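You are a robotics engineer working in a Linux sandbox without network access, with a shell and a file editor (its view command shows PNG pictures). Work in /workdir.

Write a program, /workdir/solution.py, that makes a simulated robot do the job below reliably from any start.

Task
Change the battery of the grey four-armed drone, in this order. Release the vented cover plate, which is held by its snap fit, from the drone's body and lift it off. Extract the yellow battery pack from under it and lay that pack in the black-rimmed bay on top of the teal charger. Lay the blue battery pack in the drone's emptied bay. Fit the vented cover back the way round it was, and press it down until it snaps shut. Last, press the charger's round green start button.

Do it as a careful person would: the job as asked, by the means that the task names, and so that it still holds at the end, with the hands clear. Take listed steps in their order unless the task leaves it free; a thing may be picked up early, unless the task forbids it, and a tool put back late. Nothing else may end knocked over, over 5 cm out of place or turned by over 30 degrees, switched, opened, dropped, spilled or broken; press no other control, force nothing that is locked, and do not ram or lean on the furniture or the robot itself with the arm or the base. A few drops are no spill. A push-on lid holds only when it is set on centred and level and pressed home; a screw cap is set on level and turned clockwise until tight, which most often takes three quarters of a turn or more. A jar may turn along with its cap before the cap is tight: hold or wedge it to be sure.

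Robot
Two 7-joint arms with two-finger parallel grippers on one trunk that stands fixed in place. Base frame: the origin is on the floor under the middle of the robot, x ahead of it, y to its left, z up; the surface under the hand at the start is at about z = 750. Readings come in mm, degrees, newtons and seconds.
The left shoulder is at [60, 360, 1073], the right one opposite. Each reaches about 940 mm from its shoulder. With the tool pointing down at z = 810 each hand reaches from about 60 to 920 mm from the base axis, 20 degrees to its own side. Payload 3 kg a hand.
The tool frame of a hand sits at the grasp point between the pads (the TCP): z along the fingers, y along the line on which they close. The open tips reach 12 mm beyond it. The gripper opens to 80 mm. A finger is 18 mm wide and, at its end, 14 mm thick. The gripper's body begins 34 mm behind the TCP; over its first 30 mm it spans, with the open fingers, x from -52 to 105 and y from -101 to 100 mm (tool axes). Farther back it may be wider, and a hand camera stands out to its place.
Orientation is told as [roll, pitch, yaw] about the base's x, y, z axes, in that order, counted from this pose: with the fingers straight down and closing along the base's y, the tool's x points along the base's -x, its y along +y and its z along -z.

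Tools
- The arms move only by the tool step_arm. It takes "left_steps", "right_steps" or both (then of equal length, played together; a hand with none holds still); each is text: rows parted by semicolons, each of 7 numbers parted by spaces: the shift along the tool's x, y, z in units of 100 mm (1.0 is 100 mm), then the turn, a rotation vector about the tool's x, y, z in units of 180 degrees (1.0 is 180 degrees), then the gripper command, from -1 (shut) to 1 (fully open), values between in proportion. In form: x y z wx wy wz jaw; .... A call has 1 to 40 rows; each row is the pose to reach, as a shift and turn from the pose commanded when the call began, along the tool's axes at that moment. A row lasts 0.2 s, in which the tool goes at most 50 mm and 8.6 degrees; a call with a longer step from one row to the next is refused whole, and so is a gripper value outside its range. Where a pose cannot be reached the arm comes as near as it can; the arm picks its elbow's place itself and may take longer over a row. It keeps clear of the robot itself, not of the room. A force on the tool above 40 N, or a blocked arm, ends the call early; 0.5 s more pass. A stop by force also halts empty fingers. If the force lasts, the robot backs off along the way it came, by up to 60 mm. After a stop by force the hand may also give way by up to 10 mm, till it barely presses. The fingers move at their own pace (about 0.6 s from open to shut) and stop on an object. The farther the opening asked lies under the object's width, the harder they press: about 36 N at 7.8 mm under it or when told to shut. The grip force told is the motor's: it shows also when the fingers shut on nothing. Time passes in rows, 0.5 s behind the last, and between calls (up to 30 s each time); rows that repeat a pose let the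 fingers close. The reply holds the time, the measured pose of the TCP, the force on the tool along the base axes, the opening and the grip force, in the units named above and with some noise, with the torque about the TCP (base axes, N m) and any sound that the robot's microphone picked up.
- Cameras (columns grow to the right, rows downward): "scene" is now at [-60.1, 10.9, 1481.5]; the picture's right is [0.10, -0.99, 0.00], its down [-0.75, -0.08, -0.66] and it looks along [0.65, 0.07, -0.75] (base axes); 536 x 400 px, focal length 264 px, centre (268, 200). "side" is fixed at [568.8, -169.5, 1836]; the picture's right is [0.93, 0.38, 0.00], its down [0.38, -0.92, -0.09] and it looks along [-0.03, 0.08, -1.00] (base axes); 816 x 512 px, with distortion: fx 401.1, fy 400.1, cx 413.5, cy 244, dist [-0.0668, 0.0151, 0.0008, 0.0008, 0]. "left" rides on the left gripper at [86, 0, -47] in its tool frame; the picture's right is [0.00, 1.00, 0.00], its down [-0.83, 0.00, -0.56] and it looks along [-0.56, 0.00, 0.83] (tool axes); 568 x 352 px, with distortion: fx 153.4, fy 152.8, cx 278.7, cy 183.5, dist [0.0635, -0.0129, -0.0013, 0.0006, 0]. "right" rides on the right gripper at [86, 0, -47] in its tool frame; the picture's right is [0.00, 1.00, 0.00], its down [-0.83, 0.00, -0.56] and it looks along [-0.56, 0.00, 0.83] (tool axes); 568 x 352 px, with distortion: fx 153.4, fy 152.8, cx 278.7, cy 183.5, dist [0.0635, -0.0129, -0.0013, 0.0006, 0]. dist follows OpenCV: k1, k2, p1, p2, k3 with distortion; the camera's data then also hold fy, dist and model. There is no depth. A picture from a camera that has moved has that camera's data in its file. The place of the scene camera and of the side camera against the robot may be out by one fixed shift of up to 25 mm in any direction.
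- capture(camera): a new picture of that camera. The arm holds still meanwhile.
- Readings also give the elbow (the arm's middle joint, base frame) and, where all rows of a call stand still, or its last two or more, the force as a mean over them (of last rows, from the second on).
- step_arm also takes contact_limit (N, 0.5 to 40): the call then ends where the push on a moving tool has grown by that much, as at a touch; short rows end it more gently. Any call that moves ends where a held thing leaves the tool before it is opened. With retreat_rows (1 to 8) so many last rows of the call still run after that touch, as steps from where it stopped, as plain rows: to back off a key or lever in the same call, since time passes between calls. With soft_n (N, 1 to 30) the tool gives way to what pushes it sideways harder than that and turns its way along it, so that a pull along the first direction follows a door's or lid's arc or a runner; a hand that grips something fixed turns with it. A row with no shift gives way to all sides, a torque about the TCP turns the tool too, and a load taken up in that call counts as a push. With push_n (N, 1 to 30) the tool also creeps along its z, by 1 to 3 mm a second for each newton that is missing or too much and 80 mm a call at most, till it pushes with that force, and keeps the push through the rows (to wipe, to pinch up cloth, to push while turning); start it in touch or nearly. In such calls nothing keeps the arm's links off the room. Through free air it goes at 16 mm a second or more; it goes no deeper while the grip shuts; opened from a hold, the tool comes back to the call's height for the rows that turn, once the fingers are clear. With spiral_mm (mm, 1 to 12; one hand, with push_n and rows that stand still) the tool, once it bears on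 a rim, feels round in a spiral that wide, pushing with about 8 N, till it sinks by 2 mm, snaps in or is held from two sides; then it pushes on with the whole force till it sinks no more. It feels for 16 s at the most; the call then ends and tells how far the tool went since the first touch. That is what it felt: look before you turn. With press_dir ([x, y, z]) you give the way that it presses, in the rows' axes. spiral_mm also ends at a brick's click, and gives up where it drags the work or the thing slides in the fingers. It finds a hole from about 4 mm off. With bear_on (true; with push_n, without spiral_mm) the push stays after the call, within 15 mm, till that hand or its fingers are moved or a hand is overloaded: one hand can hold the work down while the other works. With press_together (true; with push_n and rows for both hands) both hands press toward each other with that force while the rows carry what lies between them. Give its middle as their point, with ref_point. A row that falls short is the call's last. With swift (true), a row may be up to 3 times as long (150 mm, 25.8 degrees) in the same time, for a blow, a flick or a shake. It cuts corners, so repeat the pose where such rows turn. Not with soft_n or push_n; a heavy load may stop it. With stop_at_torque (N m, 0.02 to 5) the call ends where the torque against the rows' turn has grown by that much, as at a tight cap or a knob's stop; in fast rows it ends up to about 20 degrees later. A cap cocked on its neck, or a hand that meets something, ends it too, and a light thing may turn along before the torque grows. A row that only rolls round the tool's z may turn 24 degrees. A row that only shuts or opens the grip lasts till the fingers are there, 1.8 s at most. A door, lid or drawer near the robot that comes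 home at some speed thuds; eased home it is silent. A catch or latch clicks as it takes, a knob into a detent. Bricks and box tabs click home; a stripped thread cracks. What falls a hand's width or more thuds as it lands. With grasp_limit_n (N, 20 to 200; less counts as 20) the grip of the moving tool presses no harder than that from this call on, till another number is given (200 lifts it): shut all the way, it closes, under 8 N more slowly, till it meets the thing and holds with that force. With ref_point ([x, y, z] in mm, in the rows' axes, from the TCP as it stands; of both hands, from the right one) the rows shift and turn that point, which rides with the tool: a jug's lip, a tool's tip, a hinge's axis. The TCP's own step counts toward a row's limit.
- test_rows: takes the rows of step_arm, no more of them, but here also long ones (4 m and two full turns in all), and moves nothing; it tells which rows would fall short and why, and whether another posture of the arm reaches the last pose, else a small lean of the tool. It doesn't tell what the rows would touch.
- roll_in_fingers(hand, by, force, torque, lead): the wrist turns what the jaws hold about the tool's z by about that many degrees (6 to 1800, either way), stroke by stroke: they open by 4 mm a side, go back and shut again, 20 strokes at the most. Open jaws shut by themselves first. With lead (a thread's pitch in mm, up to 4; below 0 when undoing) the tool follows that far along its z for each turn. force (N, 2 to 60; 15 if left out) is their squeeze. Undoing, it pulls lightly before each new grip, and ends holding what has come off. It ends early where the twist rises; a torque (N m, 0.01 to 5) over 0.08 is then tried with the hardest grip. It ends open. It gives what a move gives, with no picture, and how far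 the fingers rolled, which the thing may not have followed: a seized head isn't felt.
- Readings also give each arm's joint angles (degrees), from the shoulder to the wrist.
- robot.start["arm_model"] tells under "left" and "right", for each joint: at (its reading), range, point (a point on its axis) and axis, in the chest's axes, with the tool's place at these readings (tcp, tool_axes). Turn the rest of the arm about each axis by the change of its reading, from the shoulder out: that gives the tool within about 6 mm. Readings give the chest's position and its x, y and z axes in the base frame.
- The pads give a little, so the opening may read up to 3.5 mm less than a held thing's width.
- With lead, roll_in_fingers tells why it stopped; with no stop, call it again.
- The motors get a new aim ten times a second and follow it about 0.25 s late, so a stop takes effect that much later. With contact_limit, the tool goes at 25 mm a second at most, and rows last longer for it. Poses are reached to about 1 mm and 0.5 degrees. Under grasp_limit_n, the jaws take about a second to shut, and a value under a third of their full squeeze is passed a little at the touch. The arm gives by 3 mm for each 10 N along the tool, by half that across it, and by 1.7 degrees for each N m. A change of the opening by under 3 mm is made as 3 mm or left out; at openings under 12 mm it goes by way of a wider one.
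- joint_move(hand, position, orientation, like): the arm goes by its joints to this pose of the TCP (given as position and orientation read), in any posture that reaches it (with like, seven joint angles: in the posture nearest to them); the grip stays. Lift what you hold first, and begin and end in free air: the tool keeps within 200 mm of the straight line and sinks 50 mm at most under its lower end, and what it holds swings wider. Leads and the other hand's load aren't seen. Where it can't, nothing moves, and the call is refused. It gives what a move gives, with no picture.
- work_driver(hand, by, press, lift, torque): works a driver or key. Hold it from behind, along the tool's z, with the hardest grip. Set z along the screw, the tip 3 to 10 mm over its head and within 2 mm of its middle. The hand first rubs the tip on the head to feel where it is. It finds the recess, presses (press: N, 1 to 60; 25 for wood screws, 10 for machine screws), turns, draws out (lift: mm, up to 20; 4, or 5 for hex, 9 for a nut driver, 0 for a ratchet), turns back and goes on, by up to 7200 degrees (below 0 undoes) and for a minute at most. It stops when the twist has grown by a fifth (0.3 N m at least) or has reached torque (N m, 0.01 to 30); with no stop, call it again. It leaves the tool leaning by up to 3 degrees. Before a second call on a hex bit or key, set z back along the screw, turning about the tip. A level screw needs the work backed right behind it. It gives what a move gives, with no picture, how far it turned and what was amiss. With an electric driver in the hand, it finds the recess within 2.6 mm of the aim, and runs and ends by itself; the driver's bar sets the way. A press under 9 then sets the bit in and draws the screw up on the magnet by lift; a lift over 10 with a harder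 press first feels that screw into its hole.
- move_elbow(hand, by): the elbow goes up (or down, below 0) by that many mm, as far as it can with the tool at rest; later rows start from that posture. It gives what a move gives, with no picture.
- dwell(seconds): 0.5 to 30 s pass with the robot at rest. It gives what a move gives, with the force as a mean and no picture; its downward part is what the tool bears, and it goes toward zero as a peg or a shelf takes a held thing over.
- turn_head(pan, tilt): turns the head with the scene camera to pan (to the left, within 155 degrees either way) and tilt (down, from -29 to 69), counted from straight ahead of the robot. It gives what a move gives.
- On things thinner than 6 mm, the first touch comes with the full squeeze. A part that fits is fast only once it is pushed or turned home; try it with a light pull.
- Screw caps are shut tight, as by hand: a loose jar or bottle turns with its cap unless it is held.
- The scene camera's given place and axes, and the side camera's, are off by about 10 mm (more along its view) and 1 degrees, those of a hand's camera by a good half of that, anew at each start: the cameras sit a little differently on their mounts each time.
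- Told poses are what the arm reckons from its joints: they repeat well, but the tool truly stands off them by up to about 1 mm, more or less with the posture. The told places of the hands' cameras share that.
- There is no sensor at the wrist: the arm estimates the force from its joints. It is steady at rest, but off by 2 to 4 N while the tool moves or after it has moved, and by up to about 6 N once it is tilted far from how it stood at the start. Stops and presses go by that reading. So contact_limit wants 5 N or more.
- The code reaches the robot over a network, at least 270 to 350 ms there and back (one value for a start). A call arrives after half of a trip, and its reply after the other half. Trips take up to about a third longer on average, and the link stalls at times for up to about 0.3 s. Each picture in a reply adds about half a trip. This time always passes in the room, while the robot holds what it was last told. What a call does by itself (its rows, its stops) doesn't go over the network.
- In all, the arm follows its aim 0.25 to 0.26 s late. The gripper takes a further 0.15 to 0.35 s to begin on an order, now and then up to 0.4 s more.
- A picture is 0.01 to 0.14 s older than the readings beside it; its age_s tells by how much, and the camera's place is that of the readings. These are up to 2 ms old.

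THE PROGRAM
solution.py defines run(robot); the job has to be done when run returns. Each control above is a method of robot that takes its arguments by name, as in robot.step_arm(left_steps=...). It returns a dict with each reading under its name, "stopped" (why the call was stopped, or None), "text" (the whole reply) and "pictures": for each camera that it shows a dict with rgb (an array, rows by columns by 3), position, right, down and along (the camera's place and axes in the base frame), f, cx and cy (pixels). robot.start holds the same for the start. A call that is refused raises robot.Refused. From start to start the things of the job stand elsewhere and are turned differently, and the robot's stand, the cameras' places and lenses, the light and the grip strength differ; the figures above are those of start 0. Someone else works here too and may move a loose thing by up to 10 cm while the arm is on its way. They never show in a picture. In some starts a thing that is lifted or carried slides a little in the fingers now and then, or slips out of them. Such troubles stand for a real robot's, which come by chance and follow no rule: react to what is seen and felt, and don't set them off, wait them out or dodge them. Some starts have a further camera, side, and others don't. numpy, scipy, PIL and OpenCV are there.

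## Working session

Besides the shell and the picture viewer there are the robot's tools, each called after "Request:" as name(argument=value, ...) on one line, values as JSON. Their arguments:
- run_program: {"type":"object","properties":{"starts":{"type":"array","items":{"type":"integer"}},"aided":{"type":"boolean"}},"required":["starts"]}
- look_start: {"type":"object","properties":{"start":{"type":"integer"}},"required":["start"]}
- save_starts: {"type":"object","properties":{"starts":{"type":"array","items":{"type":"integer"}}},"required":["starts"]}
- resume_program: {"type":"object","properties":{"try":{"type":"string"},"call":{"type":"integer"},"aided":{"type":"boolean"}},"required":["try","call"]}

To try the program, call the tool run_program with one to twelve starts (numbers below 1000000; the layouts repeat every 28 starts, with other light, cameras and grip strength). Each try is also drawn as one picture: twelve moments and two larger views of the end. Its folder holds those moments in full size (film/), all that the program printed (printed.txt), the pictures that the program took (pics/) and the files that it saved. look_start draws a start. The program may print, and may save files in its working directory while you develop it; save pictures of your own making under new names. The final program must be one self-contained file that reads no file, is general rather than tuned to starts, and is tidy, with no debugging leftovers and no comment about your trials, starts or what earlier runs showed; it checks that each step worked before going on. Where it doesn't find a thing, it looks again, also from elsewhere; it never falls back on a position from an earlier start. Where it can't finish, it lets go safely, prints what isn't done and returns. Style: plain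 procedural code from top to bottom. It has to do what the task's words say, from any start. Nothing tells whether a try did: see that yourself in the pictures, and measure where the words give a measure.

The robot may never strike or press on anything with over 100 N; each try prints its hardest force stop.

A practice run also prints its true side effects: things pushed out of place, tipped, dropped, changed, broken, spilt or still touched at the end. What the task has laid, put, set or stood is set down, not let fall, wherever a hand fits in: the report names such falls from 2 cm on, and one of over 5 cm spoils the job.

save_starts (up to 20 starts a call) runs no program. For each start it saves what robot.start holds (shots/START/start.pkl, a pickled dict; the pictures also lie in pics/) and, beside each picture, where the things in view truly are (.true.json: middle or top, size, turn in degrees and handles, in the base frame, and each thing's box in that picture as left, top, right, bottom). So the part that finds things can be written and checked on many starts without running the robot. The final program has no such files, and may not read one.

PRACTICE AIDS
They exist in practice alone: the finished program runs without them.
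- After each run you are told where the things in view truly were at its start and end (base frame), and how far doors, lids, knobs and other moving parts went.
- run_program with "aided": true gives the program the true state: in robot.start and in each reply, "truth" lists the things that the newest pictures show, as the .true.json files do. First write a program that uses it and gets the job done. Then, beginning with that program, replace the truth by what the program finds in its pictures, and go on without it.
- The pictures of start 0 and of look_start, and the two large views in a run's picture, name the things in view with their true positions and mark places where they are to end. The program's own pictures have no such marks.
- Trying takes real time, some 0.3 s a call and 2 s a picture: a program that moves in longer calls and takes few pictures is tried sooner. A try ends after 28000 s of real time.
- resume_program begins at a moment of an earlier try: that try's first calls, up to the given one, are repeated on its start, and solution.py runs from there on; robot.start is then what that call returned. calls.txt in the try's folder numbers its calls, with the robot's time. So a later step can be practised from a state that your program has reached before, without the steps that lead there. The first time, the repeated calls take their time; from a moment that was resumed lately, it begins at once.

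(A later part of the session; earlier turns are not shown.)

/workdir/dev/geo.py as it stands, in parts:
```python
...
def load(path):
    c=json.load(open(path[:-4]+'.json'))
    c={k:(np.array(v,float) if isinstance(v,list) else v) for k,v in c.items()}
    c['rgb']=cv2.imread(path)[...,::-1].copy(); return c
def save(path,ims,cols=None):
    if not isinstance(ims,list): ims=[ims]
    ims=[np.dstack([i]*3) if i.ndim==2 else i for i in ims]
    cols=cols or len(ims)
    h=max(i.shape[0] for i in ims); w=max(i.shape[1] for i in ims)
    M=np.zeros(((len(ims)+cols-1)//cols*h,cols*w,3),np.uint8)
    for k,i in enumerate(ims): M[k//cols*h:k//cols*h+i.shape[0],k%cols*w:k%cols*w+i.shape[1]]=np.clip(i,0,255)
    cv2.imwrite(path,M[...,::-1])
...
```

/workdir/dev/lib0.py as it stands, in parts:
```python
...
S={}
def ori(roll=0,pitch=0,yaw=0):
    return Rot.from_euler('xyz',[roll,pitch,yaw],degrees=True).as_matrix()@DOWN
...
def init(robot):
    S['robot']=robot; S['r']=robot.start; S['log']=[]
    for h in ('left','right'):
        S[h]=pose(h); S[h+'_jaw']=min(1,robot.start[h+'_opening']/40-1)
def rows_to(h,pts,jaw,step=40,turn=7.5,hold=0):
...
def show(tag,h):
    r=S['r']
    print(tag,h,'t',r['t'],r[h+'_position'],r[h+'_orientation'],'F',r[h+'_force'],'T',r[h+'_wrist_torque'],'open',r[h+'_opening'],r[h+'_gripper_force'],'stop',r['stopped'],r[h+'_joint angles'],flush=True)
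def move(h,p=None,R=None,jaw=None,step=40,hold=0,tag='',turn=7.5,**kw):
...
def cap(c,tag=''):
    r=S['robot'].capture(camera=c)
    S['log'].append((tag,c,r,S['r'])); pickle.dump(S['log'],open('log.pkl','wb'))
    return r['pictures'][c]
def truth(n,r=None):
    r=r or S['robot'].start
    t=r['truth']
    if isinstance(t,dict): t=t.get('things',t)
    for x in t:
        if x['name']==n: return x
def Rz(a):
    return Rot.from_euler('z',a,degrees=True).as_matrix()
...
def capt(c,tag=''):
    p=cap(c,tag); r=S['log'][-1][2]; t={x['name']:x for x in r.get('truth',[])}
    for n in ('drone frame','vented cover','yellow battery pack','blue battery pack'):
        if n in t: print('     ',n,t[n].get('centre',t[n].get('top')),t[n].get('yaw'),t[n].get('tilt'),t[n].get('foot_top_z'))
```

```bash
cd /workdir; python3 - <<'E'
import json,glob
for s in range(0,8):
    t={}
    for f in glob.glob(f'shots/{s}/pics/*.true.json'):
        for x in json.load(open(f))['things']: t[x['name']]=x
    print(s,t['drone battery bay']['top'],t['blue battery pack']['centre'],t['blue battery pack']['yaw'],t.get('charger bay',{}).get('top'))
E
cat > dev/e5.py <<'E'
def test(h,pts):
    r=S['robot'].test_rows(**{h+'_steps':rows_to(h,pts,S[h+'_jaw'],400,60)})
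    print('TEST',r['text'][:400].replace('\n',' | '))
def run(robot):
    init(robot)
    C=np.array(truth('drone battery bay')['top'],float)*[1,1,0]; D=Rz(-102)
    move('right',[C[0]+20,C[1]-420,980],ori(0,0,0))
    for (u,v,z,pitch,yaw) in ((0,0,880,0,0),(0,40,835,30,0),(20,0,830,0,-102),(-10,0,830,0,78-360),):
        if yaw<-200: yaw=-190
        move('left',C+D@[u,v,z],ori(0,pitch,yaw)); cap('left')
    move('left',C+D@[-150,0,900],ori(0,0,-102)); move('left',C+D@[-260,0,900],ori(0,0,-102))
    for (u,v,z,pitch,yaw) in ((0,0,880,0,0),(0,40,835,30,0),(-10,0,830,0,78),(0,0,830,0,170)):
        move('right',C+D@[u,v,z],ori(0,pitch,yaw)); cap('right')
    k=C+D@[63,128,0]
    move('right',k+[0,-200,900],ori(0,0,130))
    g=C+D@[28,-2,0]
    move('left',g+[0,0,850],ori(0,0,-100.5))
    move('left',g+[0,0,815],ori(0,0,-100.5)); capt('left')
    for yaw in (110,123,137,151):
        for lean in (0,10,18,25):
            print(yaw,lean,end=' ')
            R=ori(0,-lean,yaw)
            test('right',[(k+[0,0,778]-R[:,2]*60,R),(k+[0,0,778],R)])
E
cat dev/lib0.py dev/e5.py > solution.py
```

```text
0 [415.0, 169.0, 753.0] [359.0, -134.0, 760.0] 113.0 [862.0, -344.0, 780.0]
1 [415.0, 169.0, 753.0] [413.0, -232.0, 760.0] -125.0 [862.0, -344.0, 780.0]
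2 [365.0, 119.0, 753.0] [435.0, -47.0, 760.0] -41.0 [812.0, -394.0, 780.0]
3 [365.0, 169.0, 753.0] [232.0, -300.0, 760.0] 2.0 [812.0, -344.0, 780.0]
4 [415.0, 119.0, 753.0] [286.0, -154.0, 760.0] 27.0 [862.0, -394.0, 780.0]
5 [365.0, 169.0, 753.0] [437.0, -207.0, 760.0] 23.0 [812.0, -344.0, 780.0]
6 [365.0, 169.0, 753.0] [235.0, -135.0, 760.0] -147.0 [812.0, -344.0, 780.0]
7 [365.0, 169.0, 753.0] [251.0, -72.0, 760.0] 21.0 [812.0, -344.0, 780.0]
```

Request:
run_program(starts=[1], aided=true)

```text
start 1: the program ran to its end; ended at 44 s after 39 calls; force stops 0; side effects: none; picture: runs/008_start1/film.png
truly, at the start (base frame, mm): drone frame middle [415.0, 187.0, 780.0], turned -90.0 degrees; yellow battery pack middle [415.0, 169.0, 790.0], turned -90.0 degrees; charger bay top [862.0, -344.0, 780.0], turned -90.0 degrees; blue battery pack middle [413.0, -232.0, 760.0], turned -125.0 degrees; drone battery bay top [415.0, 169.0, 753.0], turned -102.0 degrees; charger start button middle [796.0, -420.0, 782.0], slid to -0.0 (shut 0.0, open 2.0); vented cover middle [419.0, 171.0, 796.0], turned -90.0 degrees; space key middle [615.0, 167.0, 755.0], slid to -0.0 (shut 0.0, open 1.0); left alt key middle [612.0, 237.0, 755.0], slid to -0.0 (shut 0.0, open 1.0); letter v key middle [632.0, 196.0, 756.0], slid to -0.0 (shut 0.0, open 1.0); letter c key middle [631.0, 214.0, 756.0], slid to -0.0 (shut 0.0, open 1.0); letter b key middle [632.0, 177.0, 756.0], slid to -0.0 (shut 0.0, open 1.0); function key middle [611.0, 262.0, 755.0], slid to -0.0 (shut 0.0, open 1.0); letter x key middle [630.0, 233.0, 756.0], slid to -0.0 (shut 0.0, open 1.0); letter n key middle [633.0, 159.0, 756.0], slid to -0.0 (shut 0.0, open 1.0); letter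 z key middle [629.0, 251.0, 756.0], slid to -0.0 (shut 0.0, open 1.0)
truly, at the end (base frame, mm): drone frame middle [415.0, 187.0, 780.0], turned -90.0 degrees; yellow battery pack middle [415.0, 169.0, 790.0], turned -90.0 degrees; charger bay top [862.0, -344.0, 780.0], turned -90.0 degrees; blue battery pack middle [413.0, -232.0, 760.0], turned -125.0 degrees; drone battery bay top [415.0, 169.0, 753.0], turned -102.0 degrees; charger start button middle [796.0, -420.0, 782.0], slid to -0.0 (shut 0.0, open 2.0); vented cover middle [419.0, 171.0, 796.0], turned -90.0 degrees; keypad point key middle [624.0, -80.0, 755.0], slid to -0.0 (shut 0.0, open 1.0); keypad enter key middle [634.0, -99.0, 756.0], slid to -0.0 (shut 0.0, open 1.0); keypad zero key middle [623.0, -53.0, 755.0], slid to -0.0 (shut 0.0, open 1.0); keypad three key middle [642.0, -80.0, 756.0], slid to -0.0 (shut 0.0, open 1.0); wireless mouse middle [664.0, -143.0, 765.0], turned -87.0 degrees; keypad two key middle [641.0, -61.0, 756.0], slid to -0.0 (shut 0.0, open 1.0); keypad plus key middle [661.0, -98.0, 757.0], slid to -0.0 (shut 0.0, open 1.0); keypad one key middle [641.0, -43.0, 756.0], slid to -0.0 (shut 0.0, open 1.0); keypad six key middle [660.0, -79.0, 757.0], slid to -0.0 (shut 0.0, open 1.0)
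truly, parts that move: charger start button slides from 0 (shut) to 2 (open) mm: -0 at the start, -0 to -0 on the way, -0 at the end; space key slides from 0 (shut) to 1 (open) mm: -0 at the start, -0 to -0 on the way, -0 at the end; left alt key slides from 0 (shut) to 1 (open) mm: -0 at the start, -0 to -0 on the way, -0 at the end; letter v key slides from 0 (shut) to 1 (open) mm: -0 at the start, -0 to -0 on the way, -0 at the end; letter c key slides from 0 (shut) to 1 (open) mm: -0 at the start, -0 to -0 on the way, -0 at the end; letter b key slides from 0 (shut) to 1 (open) mm: -0 at the start, -0 to -0 on the way, -0 at the end; function key slides from 0 (shut) to 1 (open) mm: -0 at the start, -0 to -0 on the way, -0 at the end; letter x key slides from 0 (shut) to 1 (open) mm: -0 at the start, -0 to -0 on the way, -0 at the end
5 [416.9, 178.5, 829.6] [0.2, 0.1, 78.0] F [0.7, -0.5, 0.5] T [-0.01, -0.07, -0.07] open 79.9 0.0 stop None [23.0, 43.3, 36.8, 103.2, -34.9, 45.5, -0.4]
 right t 31.5 [414.5, 168.7, 829.4] [0.1, -0.1, 170.4] F [0.1, -0.1, 1.3] T [-0.12, -0.05, 0.01] open 79.9 0.0 stop None [10.8, 50.1, 50.8, 104.1, -49.5, 51.3, -85.0]
 right t 34.4 [526.3, -119.7, 899.6] [0.3, -0.1, 130.2] F [0.2, 1.4, 0.1] T [-0.04, -0.02, 0.07] open 79.9 0.1 stop None [-33.1, 23.1, 59.9, 130.7, -30.6, 41.7, -81.6]
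 left t 37.0 [406.4, 141.5, 849.9] [-0.1, 0.0, -100.5] F [0.5, -0.3, -0.5] T [0.11, 0.03, 0.2] open 79.9 0.0 stop None [-3.1, 4.5, 34.0, 154.4, -6.6, 22.1, -63.6]
 left t 38.0 [407.0, 141.6, 814.9] [-0.1, 0.0, -100.6] F [-1.0, -0.8, 0.1] T [0.12, -0.17, 0.12] open 79.9 0.0 stop None [-2.7, 12.6, 30.3, 153.0, -21.6, 17.4, -52.9]
      drone frame [415.0, 187.0, 780.0] -90.0 0 [750.0, 811.0]
      vented cover [419.0, 171.0, 796.0] -90.0 0 [787.0, 804.0]
      yellow battery pack [415.0, 169.0, 790.0] -90.0 0 [780.0, 800.0]
      blue battery pack [413.0, -232.0, 760.0] -125.0 0 [750.0, 770.0]
110 0 TEST right hand would fall short: row 2 (row 2: the arm would meet the other arm; short by 14.0 mm and 0.0 degrees; no clear posture reaches the last pose from here; it does with the tool turned by [-5.0, 14.0, 0.0] degrees about the base axes)
110 10 TEST every row is in reach
110 18 TEST every row is in reach
110 25 TEST every row is in reach
123 0 TEST right hand would fall short: row 2 (row 2: the arm would meet the other arm; short by 12.0 mm and 0.0 degrees; no clear posture reaches the last pose from here; it does with the tool turned by [-8.0, 13.0, 0.0] degrees about the base axes)
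123 10 TEST every row is in reach
123 18 TEST every row is in reach
123 25 TEST every row is in reach
137 0 TEST right hand would fall short: row 2 (row 2: the arm would meet the other arm; short by 12.0 mm and 0.0 degrees; no clear posture reaches the last pose from here; it does with the tool turned by [11.0, -10.0, 0.0] degrees about the base axes)
137 10 TEST every row is in reach
137 18 TEST every row is in reach
137 25 TEST every row is in reach
151 0 TEST right hand would fall short: row 2 (row 2: the arm would meet the other arm; short by 12.0 mm and 0.0 degrees; no clear posture reaches the last pose from here; it does with the tool turned by [13.0, -7.0, 0.0] degrees about the base axes)
151 10 TEST every row is in reach
151 18 TEST every row is in reach
151 25 TEST every row is in reach
```

```bash
cd /workdir; cut -c1-100 runs/008_start1/calls.txt | sed -n 18,26p
cat > dev/e6.py <<'E'
def run(robot):
    init(robot)
    C=np.array([415,169,0.]); D=Rz(-102)
    k=C+D@[63,128,0]; g=C+D@[28,-2,0]
    R=ori(0,-14,143)
    move('right',k+[0,0,778]-R[:,2]*60,R,jaw=56); capt('right')
    move('left',g+[0,0,806],hold=1)
    move('left',g+[0,0,797.5],step=5,contact_limit=6,hold=2)
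    move('left',jaw=0,hold=3); capt('left')
    move('right',k+[0,0,776],step=10,contact_limit=6)
    move('right',jaw=0,hold=3); capt('right')
    for z in (800,803,806,809,812,816,820):
        move('left',g+[0,0,z],step=2,hold=3); show('','right')
    capt('left')
    move('right',jaw=56,hold=3); capt('right')
    move('right',k+[0,0,778]-R[:,2]*70)
    move('right',k+[-40,-150,880],ori(0,0,100))
    move('left',C+D@[-190,0,830]); capt('left')
    for (u,v,z,pitch,yaw) in ((0,0,880,0,78),(40,0,840,25,78),(0,0,830,0,78),(0,40,835,30,168)):
        move('right',C+D@[u,v,z],ori(0,pitch,yaw),jaw=80); capt('right')
E
cat dev/lib0.py dev/e6.py > solution.py
```

```text
18 31.5 s step_arm
19 31.8 s capture
20 34.4 s step_arm
21 37.0 s step_arm
22 38.0 s step_arm
23 38.4 s capture
24 38.9 s test_rows
25 39.2 s test_rows
26 39.5 s test_rows
```

Request:
resume_program(try="runs/008_start1", call=22, aided=true)

```text
start 1: the program crashed; ended at 84 s after 30 calls; force stops 0; side effects: drone frame/cap is still touched; picture: runs/009_start1/film.png
truly, at the start (base frame, mm): drone frame middle [415.0, 187.0, 780.0], turned -90.0 degrees; yellow battery pack middle [415.0, 169.0, 790.0], turned -90.0 degrees; charger bay top [862.0, -344.0, 780.0], turned -90.0 degrees; blue battery pack middle [413.0, -232.0, 760.0], turned -125.0 degrees; drone battery bay top [415.0, 169.0, 753.0], turned -102.0 degrees; charger start button middle [796.0, -420.0, 782.0], slid to -0.0 (shut 0.0, open 2.0); vented cover middle [419.0, 171.0, 796.0], turned -90.0 degrees; space key middle [615.0, 167.0, 755.0], slid to -0.0 (shut 0.0, open 1.0); left alt key middle [612.0, 237.0, 755.0], slid to -0.0 (shut 0.0, open 1.0); letter v key middle [632.0, 196.0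, 756.0], slid to -0.0 (shut 0.0, open 1.0); letter c key middle [631.0, 214.0, 756.0], slid to -0.0 (shut 0.0, open 1.0); letter b key middle [632.0, 177.0, 756.0], slid to -0.0 (shut 0.0, open 1.0); function key middle [611.0, 262.0, 755.0], slid to -0.0 (shut 0.0, open 1.0); letter x key middle [630.0, 233.0, 756.0], slid to -0.0 (shut 0.0, open 1.0); letter n key middle [633.0, 159.0, 756.0], slid to -0.0 (shut 0.0, open 1.0); letter z key middle [629.0, 251.0, 756.0], slid to -0.0 (shut 0.0, open 1.0)
truly, at the end (base frame, mm): drone frame middle [413.0, 187.0, 780.0], turned -89.0 degrees; yellow battery pack middle [413.0, 170.0, 790.0], turned -89.0 degrees; charger bay top [862.0, -344.0, 780.0], turned -90.0 degrees; blue battery pack middle [413.0, -232.0, 760.0], turned -125.0 degrees; drone battery bay top [413.0, 170.0, 753.0], turned -102.0 degrees; charger start button middle [796.0, -420.0, 782.0], slid to -0.0 (shut 0.0, open 2.0); vented cover middle [466.0, 384.0, 828.0], turned -90.0 degrees; spare drone shell middle [471.0, 490.0, 765.0], turned -90.0 degrees; nylon belt pouch middle [576.0, 436.0, 766.0], turned -56.0 degrees; pouch flap middle [618.0, 372.0, 769.0], turned to -0.0 degrees (shut 93.0, open 0.0); left control key middle [610.0, 287.0, 755.0], slid to -0.0 (shut 0.0, open 1.0); function key middle [611.0, 262.0, 755.0], slid to -0.0 (shut 0.0, open 1.0); space key middle [615.0, 167.0, 755.0], slid to -0.0 (shut 0.0, open 1.0); left shift key middle [628.0, 290.0, 756.0], slid to -0.0 (shut 0.0, open 1.0); small screwdriver middle [415.0, 526.0, 754.0], turned -103.0 degrees; plastic spatula middle [328.0, 522.0, 761.0], turned 91.0 degrees
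truly, parts that move: charger start button slides from 0 (shut) to 2 (open) mm: -0 at the start, -0 to -0 on the way, -0 at the end; space key slides from 0 (shut) to 1 (open) mm: -0 at the start, -0 to -0 on the way, -0 at the end; left alt key slides from 0 (shut) to 1 (open) mm: -0 at the start, -0 to -0 on the way, -0 at the end; letter v key slides from 0 (shut) to 1 (open) mm: -0 at the start, -0 to -0 on the way, -0 at the end; letter c key slides from 0 (shut) to 1 (open) mm: -0 at the start, -0 to -0 on the way, -0 at the end; letter b key slides from 0 (shut) to 1 (open) mm: -0 at the start, -0 to -0 on the way, -0 at the end; function key slides from 0 (shut) to 1 (open) mm: -0 at the start, -0 to -0 on the way, -0 at the end; letter x key slides from 0 (shut) to 1 (open) mm: -0 at the start, -0 to -0 on the way, -0 at the end
[750.0, 770.0]
 right t 76.5 [415.6, 169.3, 879.2] [-0.2, 0.1, 77.9] F [0.3, 0.1, 1.6] T [-0.09, -0.06, 0.02] open 79.9 0.1 stop None [18.8, 37.4, 41.2, 105.9, -32.4, 49.0, -1.6]
      drone frame [413.0, 187.0, 780.0] -89.0 0 [750.0, 811.0]
      vented cover [466.0, 384.0, 829.0] -90.0 1 [819.0, 838.0]
      yellow battery pack [413.0, 170.0, 790.0] -89.0 0 [780.0, 800.0]
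      blue battery pack [413.0, -232.0, 760.0] -125.0 0 [750.0, 770.0]
 right t 78.7 [408.2, 133.1, 843.2] [-0.3, 22.6, 77.7] F [-0.3, 2.2, 0.3] T [-0.24, -0.06, 0.08] open 79.9 0.1 stop None [28.0, 44.7, 35.4, 93.8, -32.5, 74.3, -1.8]
     TXT right hand out of reach, approached as far as the arm can: row 4 (row 4: the arm would meet the other arm; short by 5.0 mm and 2.0 degrees)
      drone frame [413.0, 187.0, 780.0] -89.0 0 [750.0, 811.0]
      vented cover [465.0, 384.0, 828.0] -90.0 1 [819.0, 838.0]
      yellow battery pack [413.0, 170.0, 790.0] -89.0 0 [780.0, 800.0]
      blue battery pack [413.0, -232.0, 760.0] -125.0 0 [750.0, 770.0]
 right t 80.8 [414.8, 169.6, 831.0] [0.3, 0.3, 78.0] F [-0.5, -0.7, 1.3] T [-0.06, -0.09, -0.12] open 79.9 0.0 stop None [20.5, 42.9, 38.8, 105.0, -36.4, 45.7, 0.4]
      drone frame [413.0, 187.0, 780.0] -89.0 0 [750.0, 811.0]
      vented cover [466.0, 384.0, 828.0] -90.0 1 [819.0, 838.0]
      yellow battery pack [413.0, 170.0, 790.0] -89.0 0 [780.0, 800.0]
      blue battery pack [413.0, -232.0, 760.0] -125.0 0 [750.0, 770.0]
 right t 83.4 [431.1, 166.7, 833.0] [-6.0, 11.1, 112.3] F [-1.4, 0.1, 1.3] T [0.16, -0.37, -0.02] open 79.9 0.0 stop None [24.5, 43.6, 37.4, 101.2, -48.5, 54.1, -25.5]
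     TXT right hand out of reach, approached as far as the arm can: row 6 (row 6: the arm would meet the other arm; short by 3.0 mm and 6.0 degrees)
Traceback (most recent call last):
  File "solution.py", line 84, in run
    move('right',C+D@[u,v,z],ori(0,pitch,yaw),jaw=80); capt('right')
    ~~~~^^^^^^^^^^^^^^^^^^^^^^^^^^^^^^^^^^^^^^^^^^^^^
  File "solution.py", line 40, in move
    if not r['stopped'] and (np.linalg.norm(q-p)>15 or Rot.from_matrix(Q.T@R).magnitude()>.1): raise RuntimeError('short')
                                                                                               ^^^^^^^^^^^^^^^^^^^^^^^^^^^
RuntimeError: short
```

```bash
cd /workdir; grep -v "blue battery" runs/009_start1/printed.txt | cut -c1-175 | head -62; ls runs/009_start1/pics | grep png
```

```text
 right t 40.1 [540.2, 71.7, 836.0] [0.1, -13.9, 143.1] F [1.0, 0.0, 1.3] T [-0.07, 0.05, -0.03] open 55.9 0.0 stop None [-5.7, 53.0, 51.8, 100.5, -34.1, 51.1, -85.3]
      drone frame [415.0, 187.0, 780.0] -90.0 0 [750.0, 811.0]
      vented cover [419.0, 171.0, 796.0] -90.0 0 [787.0, 804.0]
      yellow battery pack [415.0, 169.0, 790.0] -90.0 0 [780.0, 800.0]
 left t 41.8 [407.1, 142.5, 805.7] [-0.1, -0.1, -100.5] F [0.5, -1.5, -0.2] T [0.15, -0.12, 0.04] open 79.9 0.1 stop None [-1.2, 14.4, 28.0, 152.6, -24.5, 16.1, -50.8]
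 left t 43.5 [407.0, 142.6, 796.9] [-0.1, -0.1, -100.5] F [1.9, -1.0, -0.1] T [0.18, 0.23, -0.06] open 79.9 0.1 stop None [0.5, 16.0, 25.8, 152.1, -27.1, 15.1, -48.8]
 left t 45.5 [407.4, 142.2, 797.4] [-0.1, 0.0, -100.5] F [1.7, -1.6, -1.1] T [0.24, 0.09, -0.04] open 69.6 19.7 stop None [0.7, 16.1, 25.7, 152.1, -27.2, 15.0, -48.6]
      drone frame [414.0, 187.0, 780.0] -90.0 0 [750.0, 811.0]
      vented cover [419.0, 171.0, 796.0] -90.0 0 [787.0, 804.0]
      yellow battery pack [414.0, 170.0, 790.0] -90.0 0 [780.0, 800.0]
 right t 49.3 [528.7, 81.4, 776.7] [-0.1, -13.9, 143.0] F [0.0, -0.1, 1.7] T [-0.01, 0.03, -0.07] open 55.9 0.1 stop None [-1.5, 58.0, 47.1, 99.6, -37.2, 45.6, -83.6]
 right t 51.6 [528.1, 80.1, 776.4] [0.0, -13.8, 143.1] F [-0.4, -0.5, 1.5] T [-0.15, 0.03, 0.05] open 31.9 20.0 stop None [-1.6, 57.9, 47.1, 99.8, -37.2, 45.6, -83.6]
      drone frame [414.0, 188.0, 780.0] -90.0 0 [750.0, 811.0]
      vented cover [419.0, 172.0, 796.0] -90.0 0 [787.0, 804.0]
      yellow battery pack [414.0, 170.0, 790.0] -90.0 0 [780.0, 800.0]
 left t 53.9 [407.5, 142.4, 798.7] [-0.4, 0.0, -100.0] F [1.2, 0.7, -5.1] T [0.16, 0.12, 0.3] open 69.6 20.0 stop None [0.2, 15.8, 26.3, 152.0, -26.3, 15.7, -49.0]
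 right t 53.9 [527.8, 80.3, 777.1] [0.0, -14.0, 143.1] F [-1.0, -1.6, 3.5] T [-0.01, 0.2, 0.11] open 31.9 20.0 stop None [-1.8, 58.0, 47.2, 99.8, -37.1, 45.8, -83.8]
 left t 55.8 [407.3, 142.3, 801.2] [-0.5, 0.0, -100.1] F [1.6, 1.0, -5.7] T [0.07, 0.15, 0.09] open 69.6 19.7 stop None [-0.5, 15.4, 27.2, 152.1, -25.3, 16.2, -49.8]
     TXT heard: pop
 right t 55.8 [527.7, 80.6, 777.6] [-0.1, -14.1, 143.1] F [-1.5, -0.5, 3.7] T [-0.03, 0.15, 0.14] open 31.9 19.7 stop None [-1.8, 58.0, 47.3, 99.8, -37.0, 45.8, -83.8]
 left t 57.6 [407.3, 142.4, 806.0] [0.0, -0.1, -100.5] F [0.7, -0.6, -2.4] T [0.03, 0.08, 0.04] open 69.4 19.1 stop None [-1.1, 14.3, 28.0, 152.6, -24.6, 16.0, -50.6]
 right t 57.6 [528.3, 80.3, 776.3] [0.0, -13.7, 143.1] F [0.0, -0.1, 1.2] T [-0.07, -0.11, 0.1] open 31.9 20.3 stop None [-1.5, 57.9, 47.0, 99.8, -37.3, 45.7, -83.5]
 left t 59.4 [407.0, 141.9, 808.9] [0.0, -0.1, -100.5] F [-0.6, -1.2, -2.4] T [0.07, -0.1, 0.08] open 69.4 19.1 stop None [-1.6, 13.8, 28.7, 152.8, -23.6, 16.4, -51.3]
 right t 59.4 [528.2, 80.3, 776.3] [0.0, -13.7, 143.1] F [-0.1, 0.1, 1.0] T [-0.01, -0.06, -0.02] open 31.9 20.1 stop None [-1.5, 57.9, 47.0, 99.8, -37.3, 45.6, -83.5]
 left t 61.3 [407.2, 142.0, 811.7] [0.0, -0.1, -100.5] F [-1.3, -1.6, -0.6] T [0.3, -0.09, 0.03] open 69.4 19.5 stop None [-2.2, 13.2, 29.5, 152.9, -22.6, 16.8, -52.0]
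 right t 61.3 [528.2, 80.3, 776.3] [0.0, -13.8, 143.1] F [-0.1, -0.3, 1.2] T [-0.05, -0.04, 0.04] open 31.9 20.0 stop None [-1.5, 57.9, 47.0, 99.8, -37.3, 45.7, -83.6]
 left t 63.1 [406.9, 141.9, 815.3] [0.0, -0.1, -100.5] F [-0.9, -1.1, -1.9] T [0.21, -0.11, 0.01] open 69.4 19.6 stop None [-2.8, 12.4, 30.4, 153.1, -21.4, 17.2, -52.9]
 right t 63.1 [528.2, 80.3, 776.3] [0.0, -13.8, 143.1] F [-0.2, -0.1, 1.2] T [-0.06, -0.06, 0.01] open 31.9 19.7 stop None [-1.5, 57.9, 47.0, 99.8, -37.3, 45.7, -83.6]
 left t 64.9 [407.4, 141.7, 819.7] [0.0, -0.1, -100.5] F [0.6, -1.3, -1.3] T [0.26, -0.09, -0.12] open 69.4 19.4 stop None [-3.6, 11.5, 31.6, 153.3, -19.8, 17.8, -54.1]
 right t 64.9 [528.2, 80.3, 776.3] [0.0, -13.8, 143.1] F [-0.1, -0.2, 1.2] T [-0.02, -0.06, 0.04] open 31.9 20.0 stop None [-1.6, 58.0, 47.0, 99.8, -37.3, 45.7, -83.6]
      drone frame [413.0, 187.0, 780.0] -89.0 0 [750.0, 811.0]
      vented cover [419.0, 171.0, 819.0] -90.0 1 [809.0, 828.0]
      yellow battery pack [413.0, 170.0, 790.0] -89.0 0 [780.0, 800.0]
 right t 67.5 [528.2, 80.3, 776.3] [0.0, -13.8, 143.1] F [-0.2, 0.0, 1.2] T [-0.04, -0.03, 0.01] open 55.9 0.1 stop None [-1.6, 58.0, 47.0, 99.8, -37.2, 45.7, -83.6]
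      drone frame [413.0, 187.0, 780.0] -89.0 0 [750.0, 811.0]
      vented cover [419.0, 171.0, 819.0] -90.0 1 [809.0, 828.0]
      yellow battery pack [413.0, 170.0, 790.0] -89.0 0 [780.0, 800.0]
 right t 69.2 [541.7, 70.3, 846.0] [-0.1, -13.7, 143.1] F [0.2, 1.0, -0.5] T [-0.18, 0.04, 0.04] open 55.9 0.0 stop None [-6.8, 52.3, 53.0, 100.9, -34.2, 51.8, -85.2]
 right t 71.6 [487.8, -69.5, 879.4] [-0.2, 0.1, 99.8] F [-0.3, 0.3, -0.4] T [-0.07, -0.04, -0.2] open 55.9 0.0 stop None [-18.3, 20.8, 51.0, 133.0, -27.8, 36.7, -46.1]
 left t 73.7 [454.1, 355.3, 829.4] [0.0, -0.1, -100.4] F [1.1, -1.3, -0.9] T [0.2, -0.01, -0.13] open 69.4 19.6 stop None [-27.6, 6.6, 26.1, 156.9, -9.4, 17.5, -93.1]
      drone frame [413.0, 187.0, 780.0] -89.0 0 [750.0, 811.0]
      vented cover [465.0, 384.0, 828.0] -90.0 1 [819.0, 838.0]
      yellow battery pack [413.0, 170.0, 790.0] -89.0 0 [780.0, 800.0]
 right t 76.5 [415.6, 169.3, 879.2] [-0.2, 0.1, 77.9] F [0.3, 0.1, 1.6] T [-0.09, -0.06, 0.02] open 79.9 0.1 stop None [18.8, 37.4, 41.2, 105.9, -32.4, 49.0, -1.6]
      drone frame [413.0, 187.0, 780.0] -89.0 0 [750.0, 811.0]
      vented cover [466.0, 384.0, 829.0] -90.0 1 [819.0, 838.0]
      yellow battery pack [413.0, 170.0, 790.0] -89.0 0 [780.0, 800.0]
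 right t 78.7 [408.2, 133.1, 843.2] [-0.3, 22.6, 77.7] F [-0.3, 2.2, 0.3] T [-0.24, -0.06, 0.08] open 79.9 0.1 stop None [28.0, 44.7, 35.4, 93.8, -32.5, 74.3, -1.8]
     TXT right hand out of reach, approached as far as the arm can: row 4 (row 4: the arm would meet the other arm; short by 5.0 mm and 2.0 degrees)
      drone frame [413.0, 187.0, 780.0] -89.0 0 [750.0, 811.0]
      vented cover [465.0, 384.0, 828.0] -90.0 1 [819.0, 838.0]
      yellow battery pack [413.0, 170.0, 790.0] -89.0 0 [780.0, 800.0]
 right t 80.8 [414.8, 169.6, 831.0] [0.3, 0.3, 78.0] F [-0.5, -0.7, 1.3] T [-0.06, -0.09, -0.12] open 79.9 0.0 stop None [20.5, 42.9, 38.8, 105.0, -36.4, 45.7, 0.4]
      drone frame [413.0, 187.0, 780.0] -89.0 0 [750.0, 811.0]
      vented cover [466.0, 384.0, 828.0] -90.0 1 [819.0, 838.0]
      yellow battery pack [413.0, 170.0, 790.0] -89.0 0 [780.0, 800.0]
 right t 83.4 [431.1, 166.7, 833.0] [-6.0, 11.1, 112.3] F [-1.4, 0.1, 1.3] T [0.16, -0.37, -0.02] open 79.9 0.0 stop None [24.5, 43.6, 37.4, 101.2, -48.5, 54.1, -25.5]
     TXT right hand out of reach, approached as far as the arm can: row 6 (row 6: the arm would meet the other arm; short by 3.0 mm and 6.0 degrees)
Traceback (most recent call last):
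031_right.png
036_left.png
040_right.png
050_left.png
053_right.png
058_left.png
060_right.png
062_right.png
065_right.png
```

```bash
cd /workdir; cat > dev/t.py <<'E'
from cov import *
P='/workdir/runs/009_start1/pics/'
ims=[cv2.resize(load(P+n+'.png')['rgb'][20:340,100:460],None,fx=2,fy=2,interpolation=cv2.INTER_CUBIC) for n in ('060_right','062_right','065_right','050_left')]
save('/workdir/v/a.png',ims,2)
E
cd dev; python3 t.py
```

```text
(no output)
```

View /workdir/v/a.png

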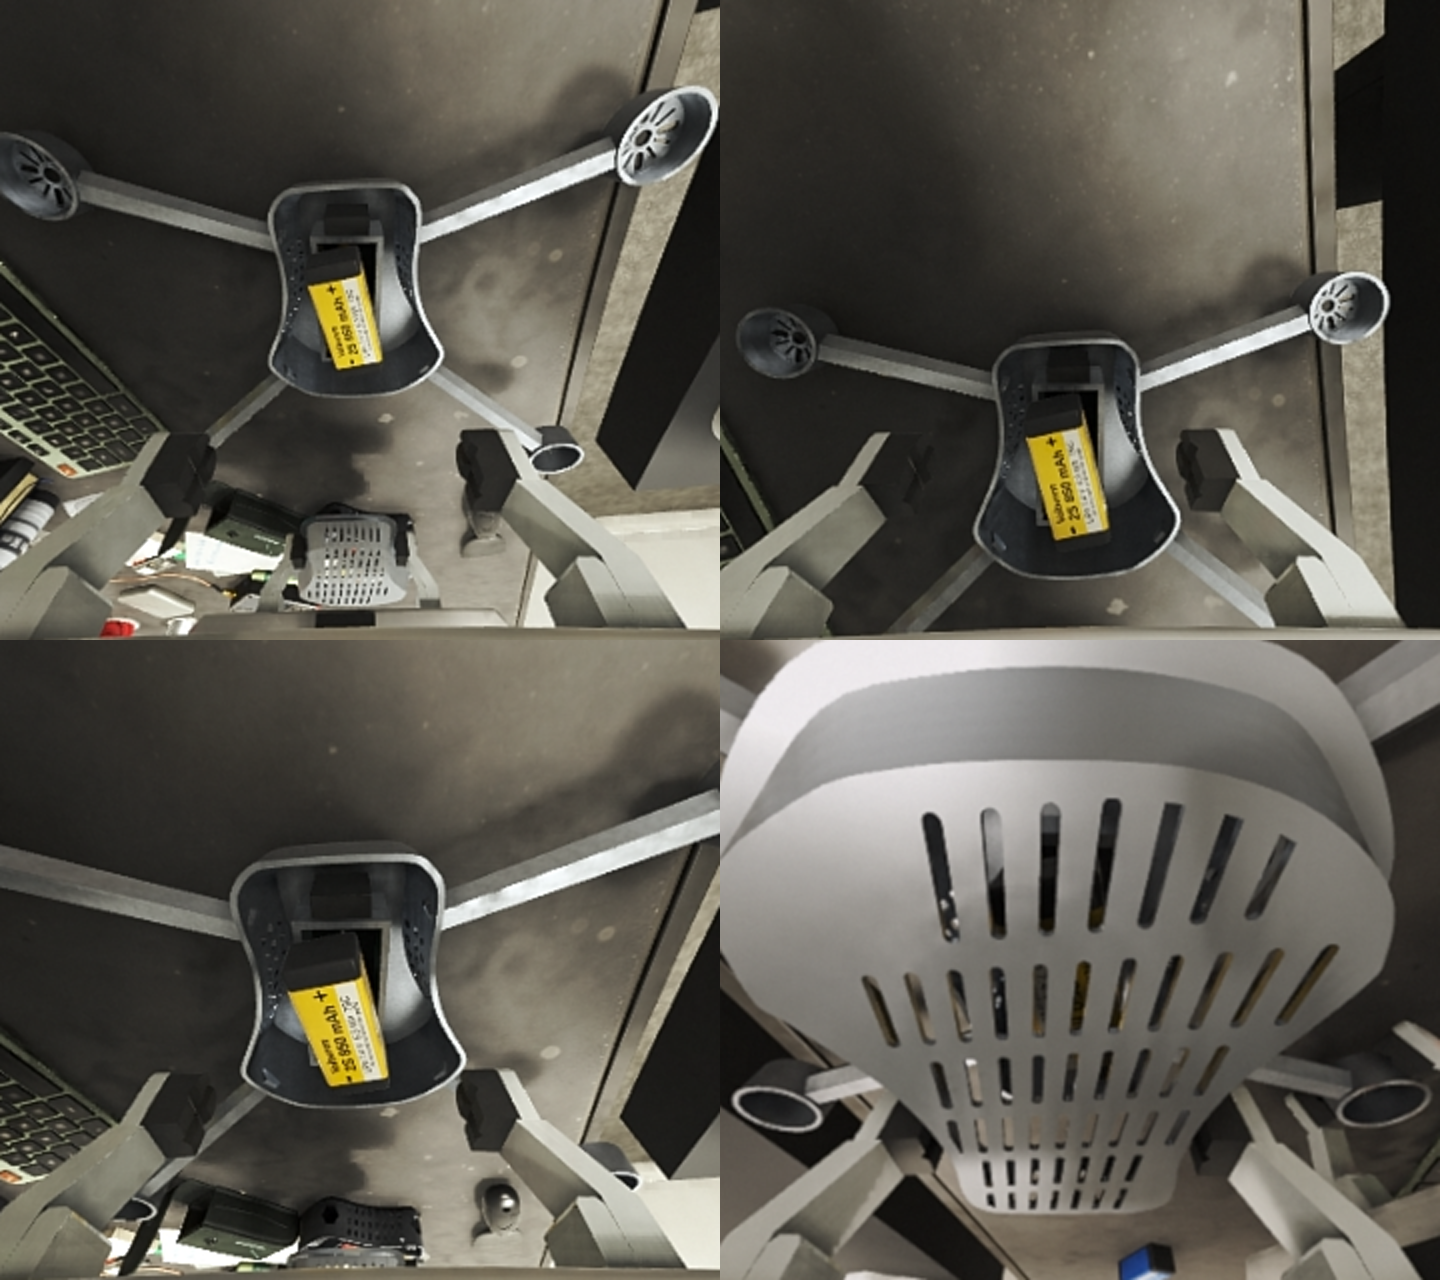

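```bash
cd /workdir; tail -4 runs/009_start1/calls.txt
cat > dev/e7.py <<'E'
def run(robot):
    init(robot); S['left_jaw']=-1
    C=np.array([413,170,0.]); D=Rz(-102)
    move('left',C+D@[-230,0,830])
    move('right',C+[0,0,830],ori(0,0,91),jaw=50); capt('right')
    move('right',C+[0,0,801],step=10,contact_limit=6,hold=1); capt('right')
    move('right',jaw=0,hold=3); capt('right')
    move('right',C+[0,0,850],step=20); capt('right')
    move('right',C+[30,-250,850]); capt('right')
    move('right',[520,-290,850]); capt('right')
    move('right',[790,-310,850]); capt('right')
    move('right',[862,-344,850]); capt('right')
    move('right',[862,-344,820]); capt('right')
    move('right',[862,-344,798],step=5,contact_limit=5,hold=2); capt('right')
E
cat dev/lib0.py dev/e7.py > solution.py
```

```text
49 79.0 s capture
50 80.8 s step_arm
51 81.2 s capture
52 83.4 s step_arm
```

Request:
resume_program(try="runs/009_start1", call=51, aided=true)

```text
start 1: the program ran to its end; ended at 107 s after 21 calls; force stops 0; side effects: drone frame/cap is still touched; charger is still touched; pack is still touched; picture: runs/010_start1/film.png
truly, at the start (base frame, mm): drone frame middle [415.0, 187.0, 780.0], turned -90.0 degrees; yellow battery pack middle [415.0, 169.0, 790.0], turned -90.0 degrees; charger bay top [862.0, -344.0, 780.0], turned -90.0 degrees; blue battery pack middle [413.0, -232.0, 760.0], turned -125.0 degrees; drone battery bay top [415.0, 169.0, 753.0], turned -102.0 degrees; charger start button middle [796.0, -420.0, 782.0], slid to -0.0 (shut 0.0, open 2.0); vented cover middle [419.0, 171.0, 796.0], turned -90.0 degrees; space key middle [615.0, 167.0, 755.0], slid to -0.0 (shut 0.0, open 1.0); left alt key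 middle [612.0, 237.0, 755.0], slid to -0.0 (shut 0.0, open 1.0); letter v key middle [632.0, 196.0, 756.0], slid to -0.0 (shut 0.0, open 1.0); letter c key middle [631.0, 214.0, 756.0], slid to -0.0 (shut 0.0, open 1.0); letter b key middle [632.0, 177.0, 756.0], slid to -0.0 (shut 0.0, open 1.0); function key middle [611.0, 262.0, 755.0], slid to -0.0 (shut 0.0, open 1.0); letter x key middle [630.0, 233.0, 756.0], slid to -0.0 (shut 0.0, open 1.0); letter n key middle [633.0, 159.0, 756.0], slid to -0.0 (shut 0.0, open 1.0); letter z key middle [629.0, 251.0, 756.0], slid to -0.0 (shut 0.0, open 1.0)
truly, at the end (base frame, mm): drone frame middle [413.0, 187.0, 780.0], turned -89.0 degrees; yellow battery pack middle [863.0, -343.0, 790.0], turned -89.0 degrees; charger bay top [862.0, -344.0, 780.0], turned -90.0 degrees; blue battery pack middle [413.0, -232.0, 760.0], turned -125.0 degrees; drone battery bay top [413.0, 170.0, 753.0], turned -102.0 degrees; charger start button middle [796.0, -420.0, 782.0], slid to -0.0 (shut 0.0, open 2.0); vented cover middle [472.0, 424.0, 829.0], turned -90.0 degrees; battery charger middle [830.0, -370.0, 769.0], turned -90.0 degrees; charger mode dial middle [856.0, -420.0, 789.0], turned to 0.0 degrees (shut 0.0, open 90.0); spare drone shell middle [471.0, 490.0, 765.0], turned -90.0 degrees; battery charger cord middle [960.0, -424.0, 764.0]; nylon belt pouch middle [576.0, 436.0, 766.0], turned -56.0 degrees; sponge middle [780.0, -235.0, 766.0]; desktop computer plug middle [1009.0, -260.0, 835.0], turned -90.0 degrees; small screwdriver middle [415.0, 526.0, 754.0], turned -103.0 degrees; pouch flap middle [618.0, 372.0, 769.0], turned to -0.0 degrees (shut 93.0, open 0.0)
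truly, parts that move: charger start button slides from 0 (shut) to 2 (open) mm: -0 at the start, -0 to -0 on the way, -0 at the end; space key slides from 0 (shut) to 1 (open) mm: -0 at the start, -0 to -0 on the way, -0 at the end; left alt key slides from 0 (shut) to 1 (open) mm: -0 at the start, -0 to -0 on the way, -0 at the end; letter v key slides from 0 (shut) to 1 (open) mm: -0 at the start, -0 to -0 on the way, -0 at the end; letter c key slides from 0 (shut) to 1 (open) mm: -0 at the start, -0 to -0 on the way, -0 at the end; letter b key slides from 0 (shut) to 1 (open) mm: -0 at the start, -0 to -0 on the way, -0 at the end; function key slides from 0 (shut) to 1 (open) mm: -0 at the start, -0 to -0 on the way, -0 at the end; letter x key slides from 0 (shut) to 1 (open) mm: -0 at the start, -0 to -0 on the way, -0 at the end
848.2] [-0.2, -0.2, 91.2] F [-1.5, 0.7, 0.3] T [-0.01, -0.22, -0.12] open 25.4 19.5 stop None [-43.7, 17.4, 48.5, 142.9, -27.9, 28.0, -62.8]
      drone frame [413.0, 187.0, 780.0] -89.0 0 [750.0, 811.0]
      vented cover [472.0, 423.0, 829.0] -90.0 1 [820.0, 839.0]
      yellow battery pack [520.0, -290.0, 837.0] -89.0 0 [827.0, 848.0]
      blue battery pack [413.0, -232.0, 760.0] -125.0 0 [750.0, 770.0]
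 right t 100.0 [790.8, -309.0, 848.8] [-0.2, -0.1, 91.3] F [-0.6, -0.9, 0.3] T [0.15, -0.07, -0.21] open 25.4 20.2 stop None [-20.6, 53.9, 34.0, 78.5, -32.4, 57.2, -71.4]
      drone frame [413.0, 187.0, 780.0] -89.0 0 [750.0, 811.0]
      vented cover [472.0, 424.0, 829.0] -90.0 1 [820.0, 839.0]
      yellow battery pack [791.0, -309.0, 838.0] -89.0 0 [828.0, 848.0]
      blue battery pack [413.0, -232.0, 760.0] -125.0 0 [750.0, 770.0]
 right t 101.9 [862.8, -342.7, 850.0] [-0.2, -0.2, 91.2] F [-0.3, 0.2, -0.1] T [0.07, -0.18, -0.08] open 25.4 19.8 stop None [-10.4, 73.0, 30.7, 38.6, -30.4, 73.2, -82.2]
      drone frame [413.0, 187.0, 780.0] -89.0 0 [750.0, 811.0]
      vented cover [473.0, 423.0, 829.0] -90.0 1 [820.0, 839.0]
      yellow battery pack [863.0, -343.0, 838.0] -89.0 0 [828.0, 848.0]
      blue battery pack [413.0, -232.0, 760.0] -125.0 0 [750.0, 770.0]
 right t 103.8 [863.2, -342.6, 819.0] [-0.2, -0.2, 91.2] F [-0.5, -0.6, 0.2] T [-0.09, 0.05, -0.06] open 25.4 19.9 stop None [-9.3, 76.6, 29.8, 35.9, -30.4, 71.9, -82.8]
      drone frame [413.0, 187.0, 780.0] -89.0 0 [750.0, 811.0]
      vented cover [472.0, 424.0, 829.0] -90.0 1 [820.0, 839.0]
      yellow battery pack [863.0, -343.0, 808.0] -89.0 0 [798.0, 819.0]
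      blue battery pack [413.0, -232.0, 760.0] -125.0 0 [750.0, 770.0]
 right t 106.4 [862.9, -342.6, 800.7] [-0.1, -0.1, 91.2] F [0.2, 0.5, 2.4] T [-0.08, -0.01, -0.02] open 25.4 20.0 stop stopped in row 6 (right hand): the force on the tool changed by as much as was asked; the commanded pose now lies on the row's line, as far along as the tool got [-8.5, 79.2, 29.2, 33.5, -30.2, 71.4, -83.3]
     TXT stopped in row 6 (right hand): the force on the tool changed by as much as was asked; the commanded pose now lies on the row's line, as far along as the tool got
      drone frame [413.0, 187.0, 780.0] -89.0 0 [750.0, 811.0]
      vented cover [472.0, 424.0, 829.0] -90.0 1 [820.0, 839.0]
      yellow battery pack [863.0, -343.0, 790.0] -89.0 0 [780.0, 800.0]
      blue battery pack [413.0, -232.0, 760.0] -125.0 0 [750.0, 770.0]
```

```bash
cd /workdir; ls runs/010_start1/pics | grep png | tr '\n' ' '; cat > dev/vw.py <<'E'
import sys,glob
from geo import *
# vw.py run cols scale x0 y0 x1 y1 names...
run=glob.glob('/workdir/runs/'+sys.argv[1]+'*')[0]; cols=int(sys.argv[2]); s=float(sys.argv[3]); x0,y0,x1,y1=map(int,sys.argv[4:8])
fs=sorted(glob.glob(run+'/pics/*.png'))
if len(sys.argv)>8: fs=[f for n in sys.argv[8:] for f in fs if f.split('/')[-1].startswith(n)]
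ims=[]
for f in fs:
    im=cv2.resize(cv2.imread(f)[y0:y1,x0:x1,::-1],None,fx=s,fy=s,interpolation=cv2.INTER_CUBIC if s>1 else cv2.INTER_AREA)
    cv2.putText(im,f.split('/')[-1][:-4],(3,14),0,.5,(255,0,255),1); ims.append(im)
save('/workdir/v/a.png',ims,cols)
E
cd dev; python3 vw.py 010 3 1.4 100 20 460 340
```

```text
067_right.png 071_right.png 073_right.png 076_right.png 078_right.png 080_right.png 083_right.png 086_right.png 088_right.png 090_right.png 093_right.png 
```

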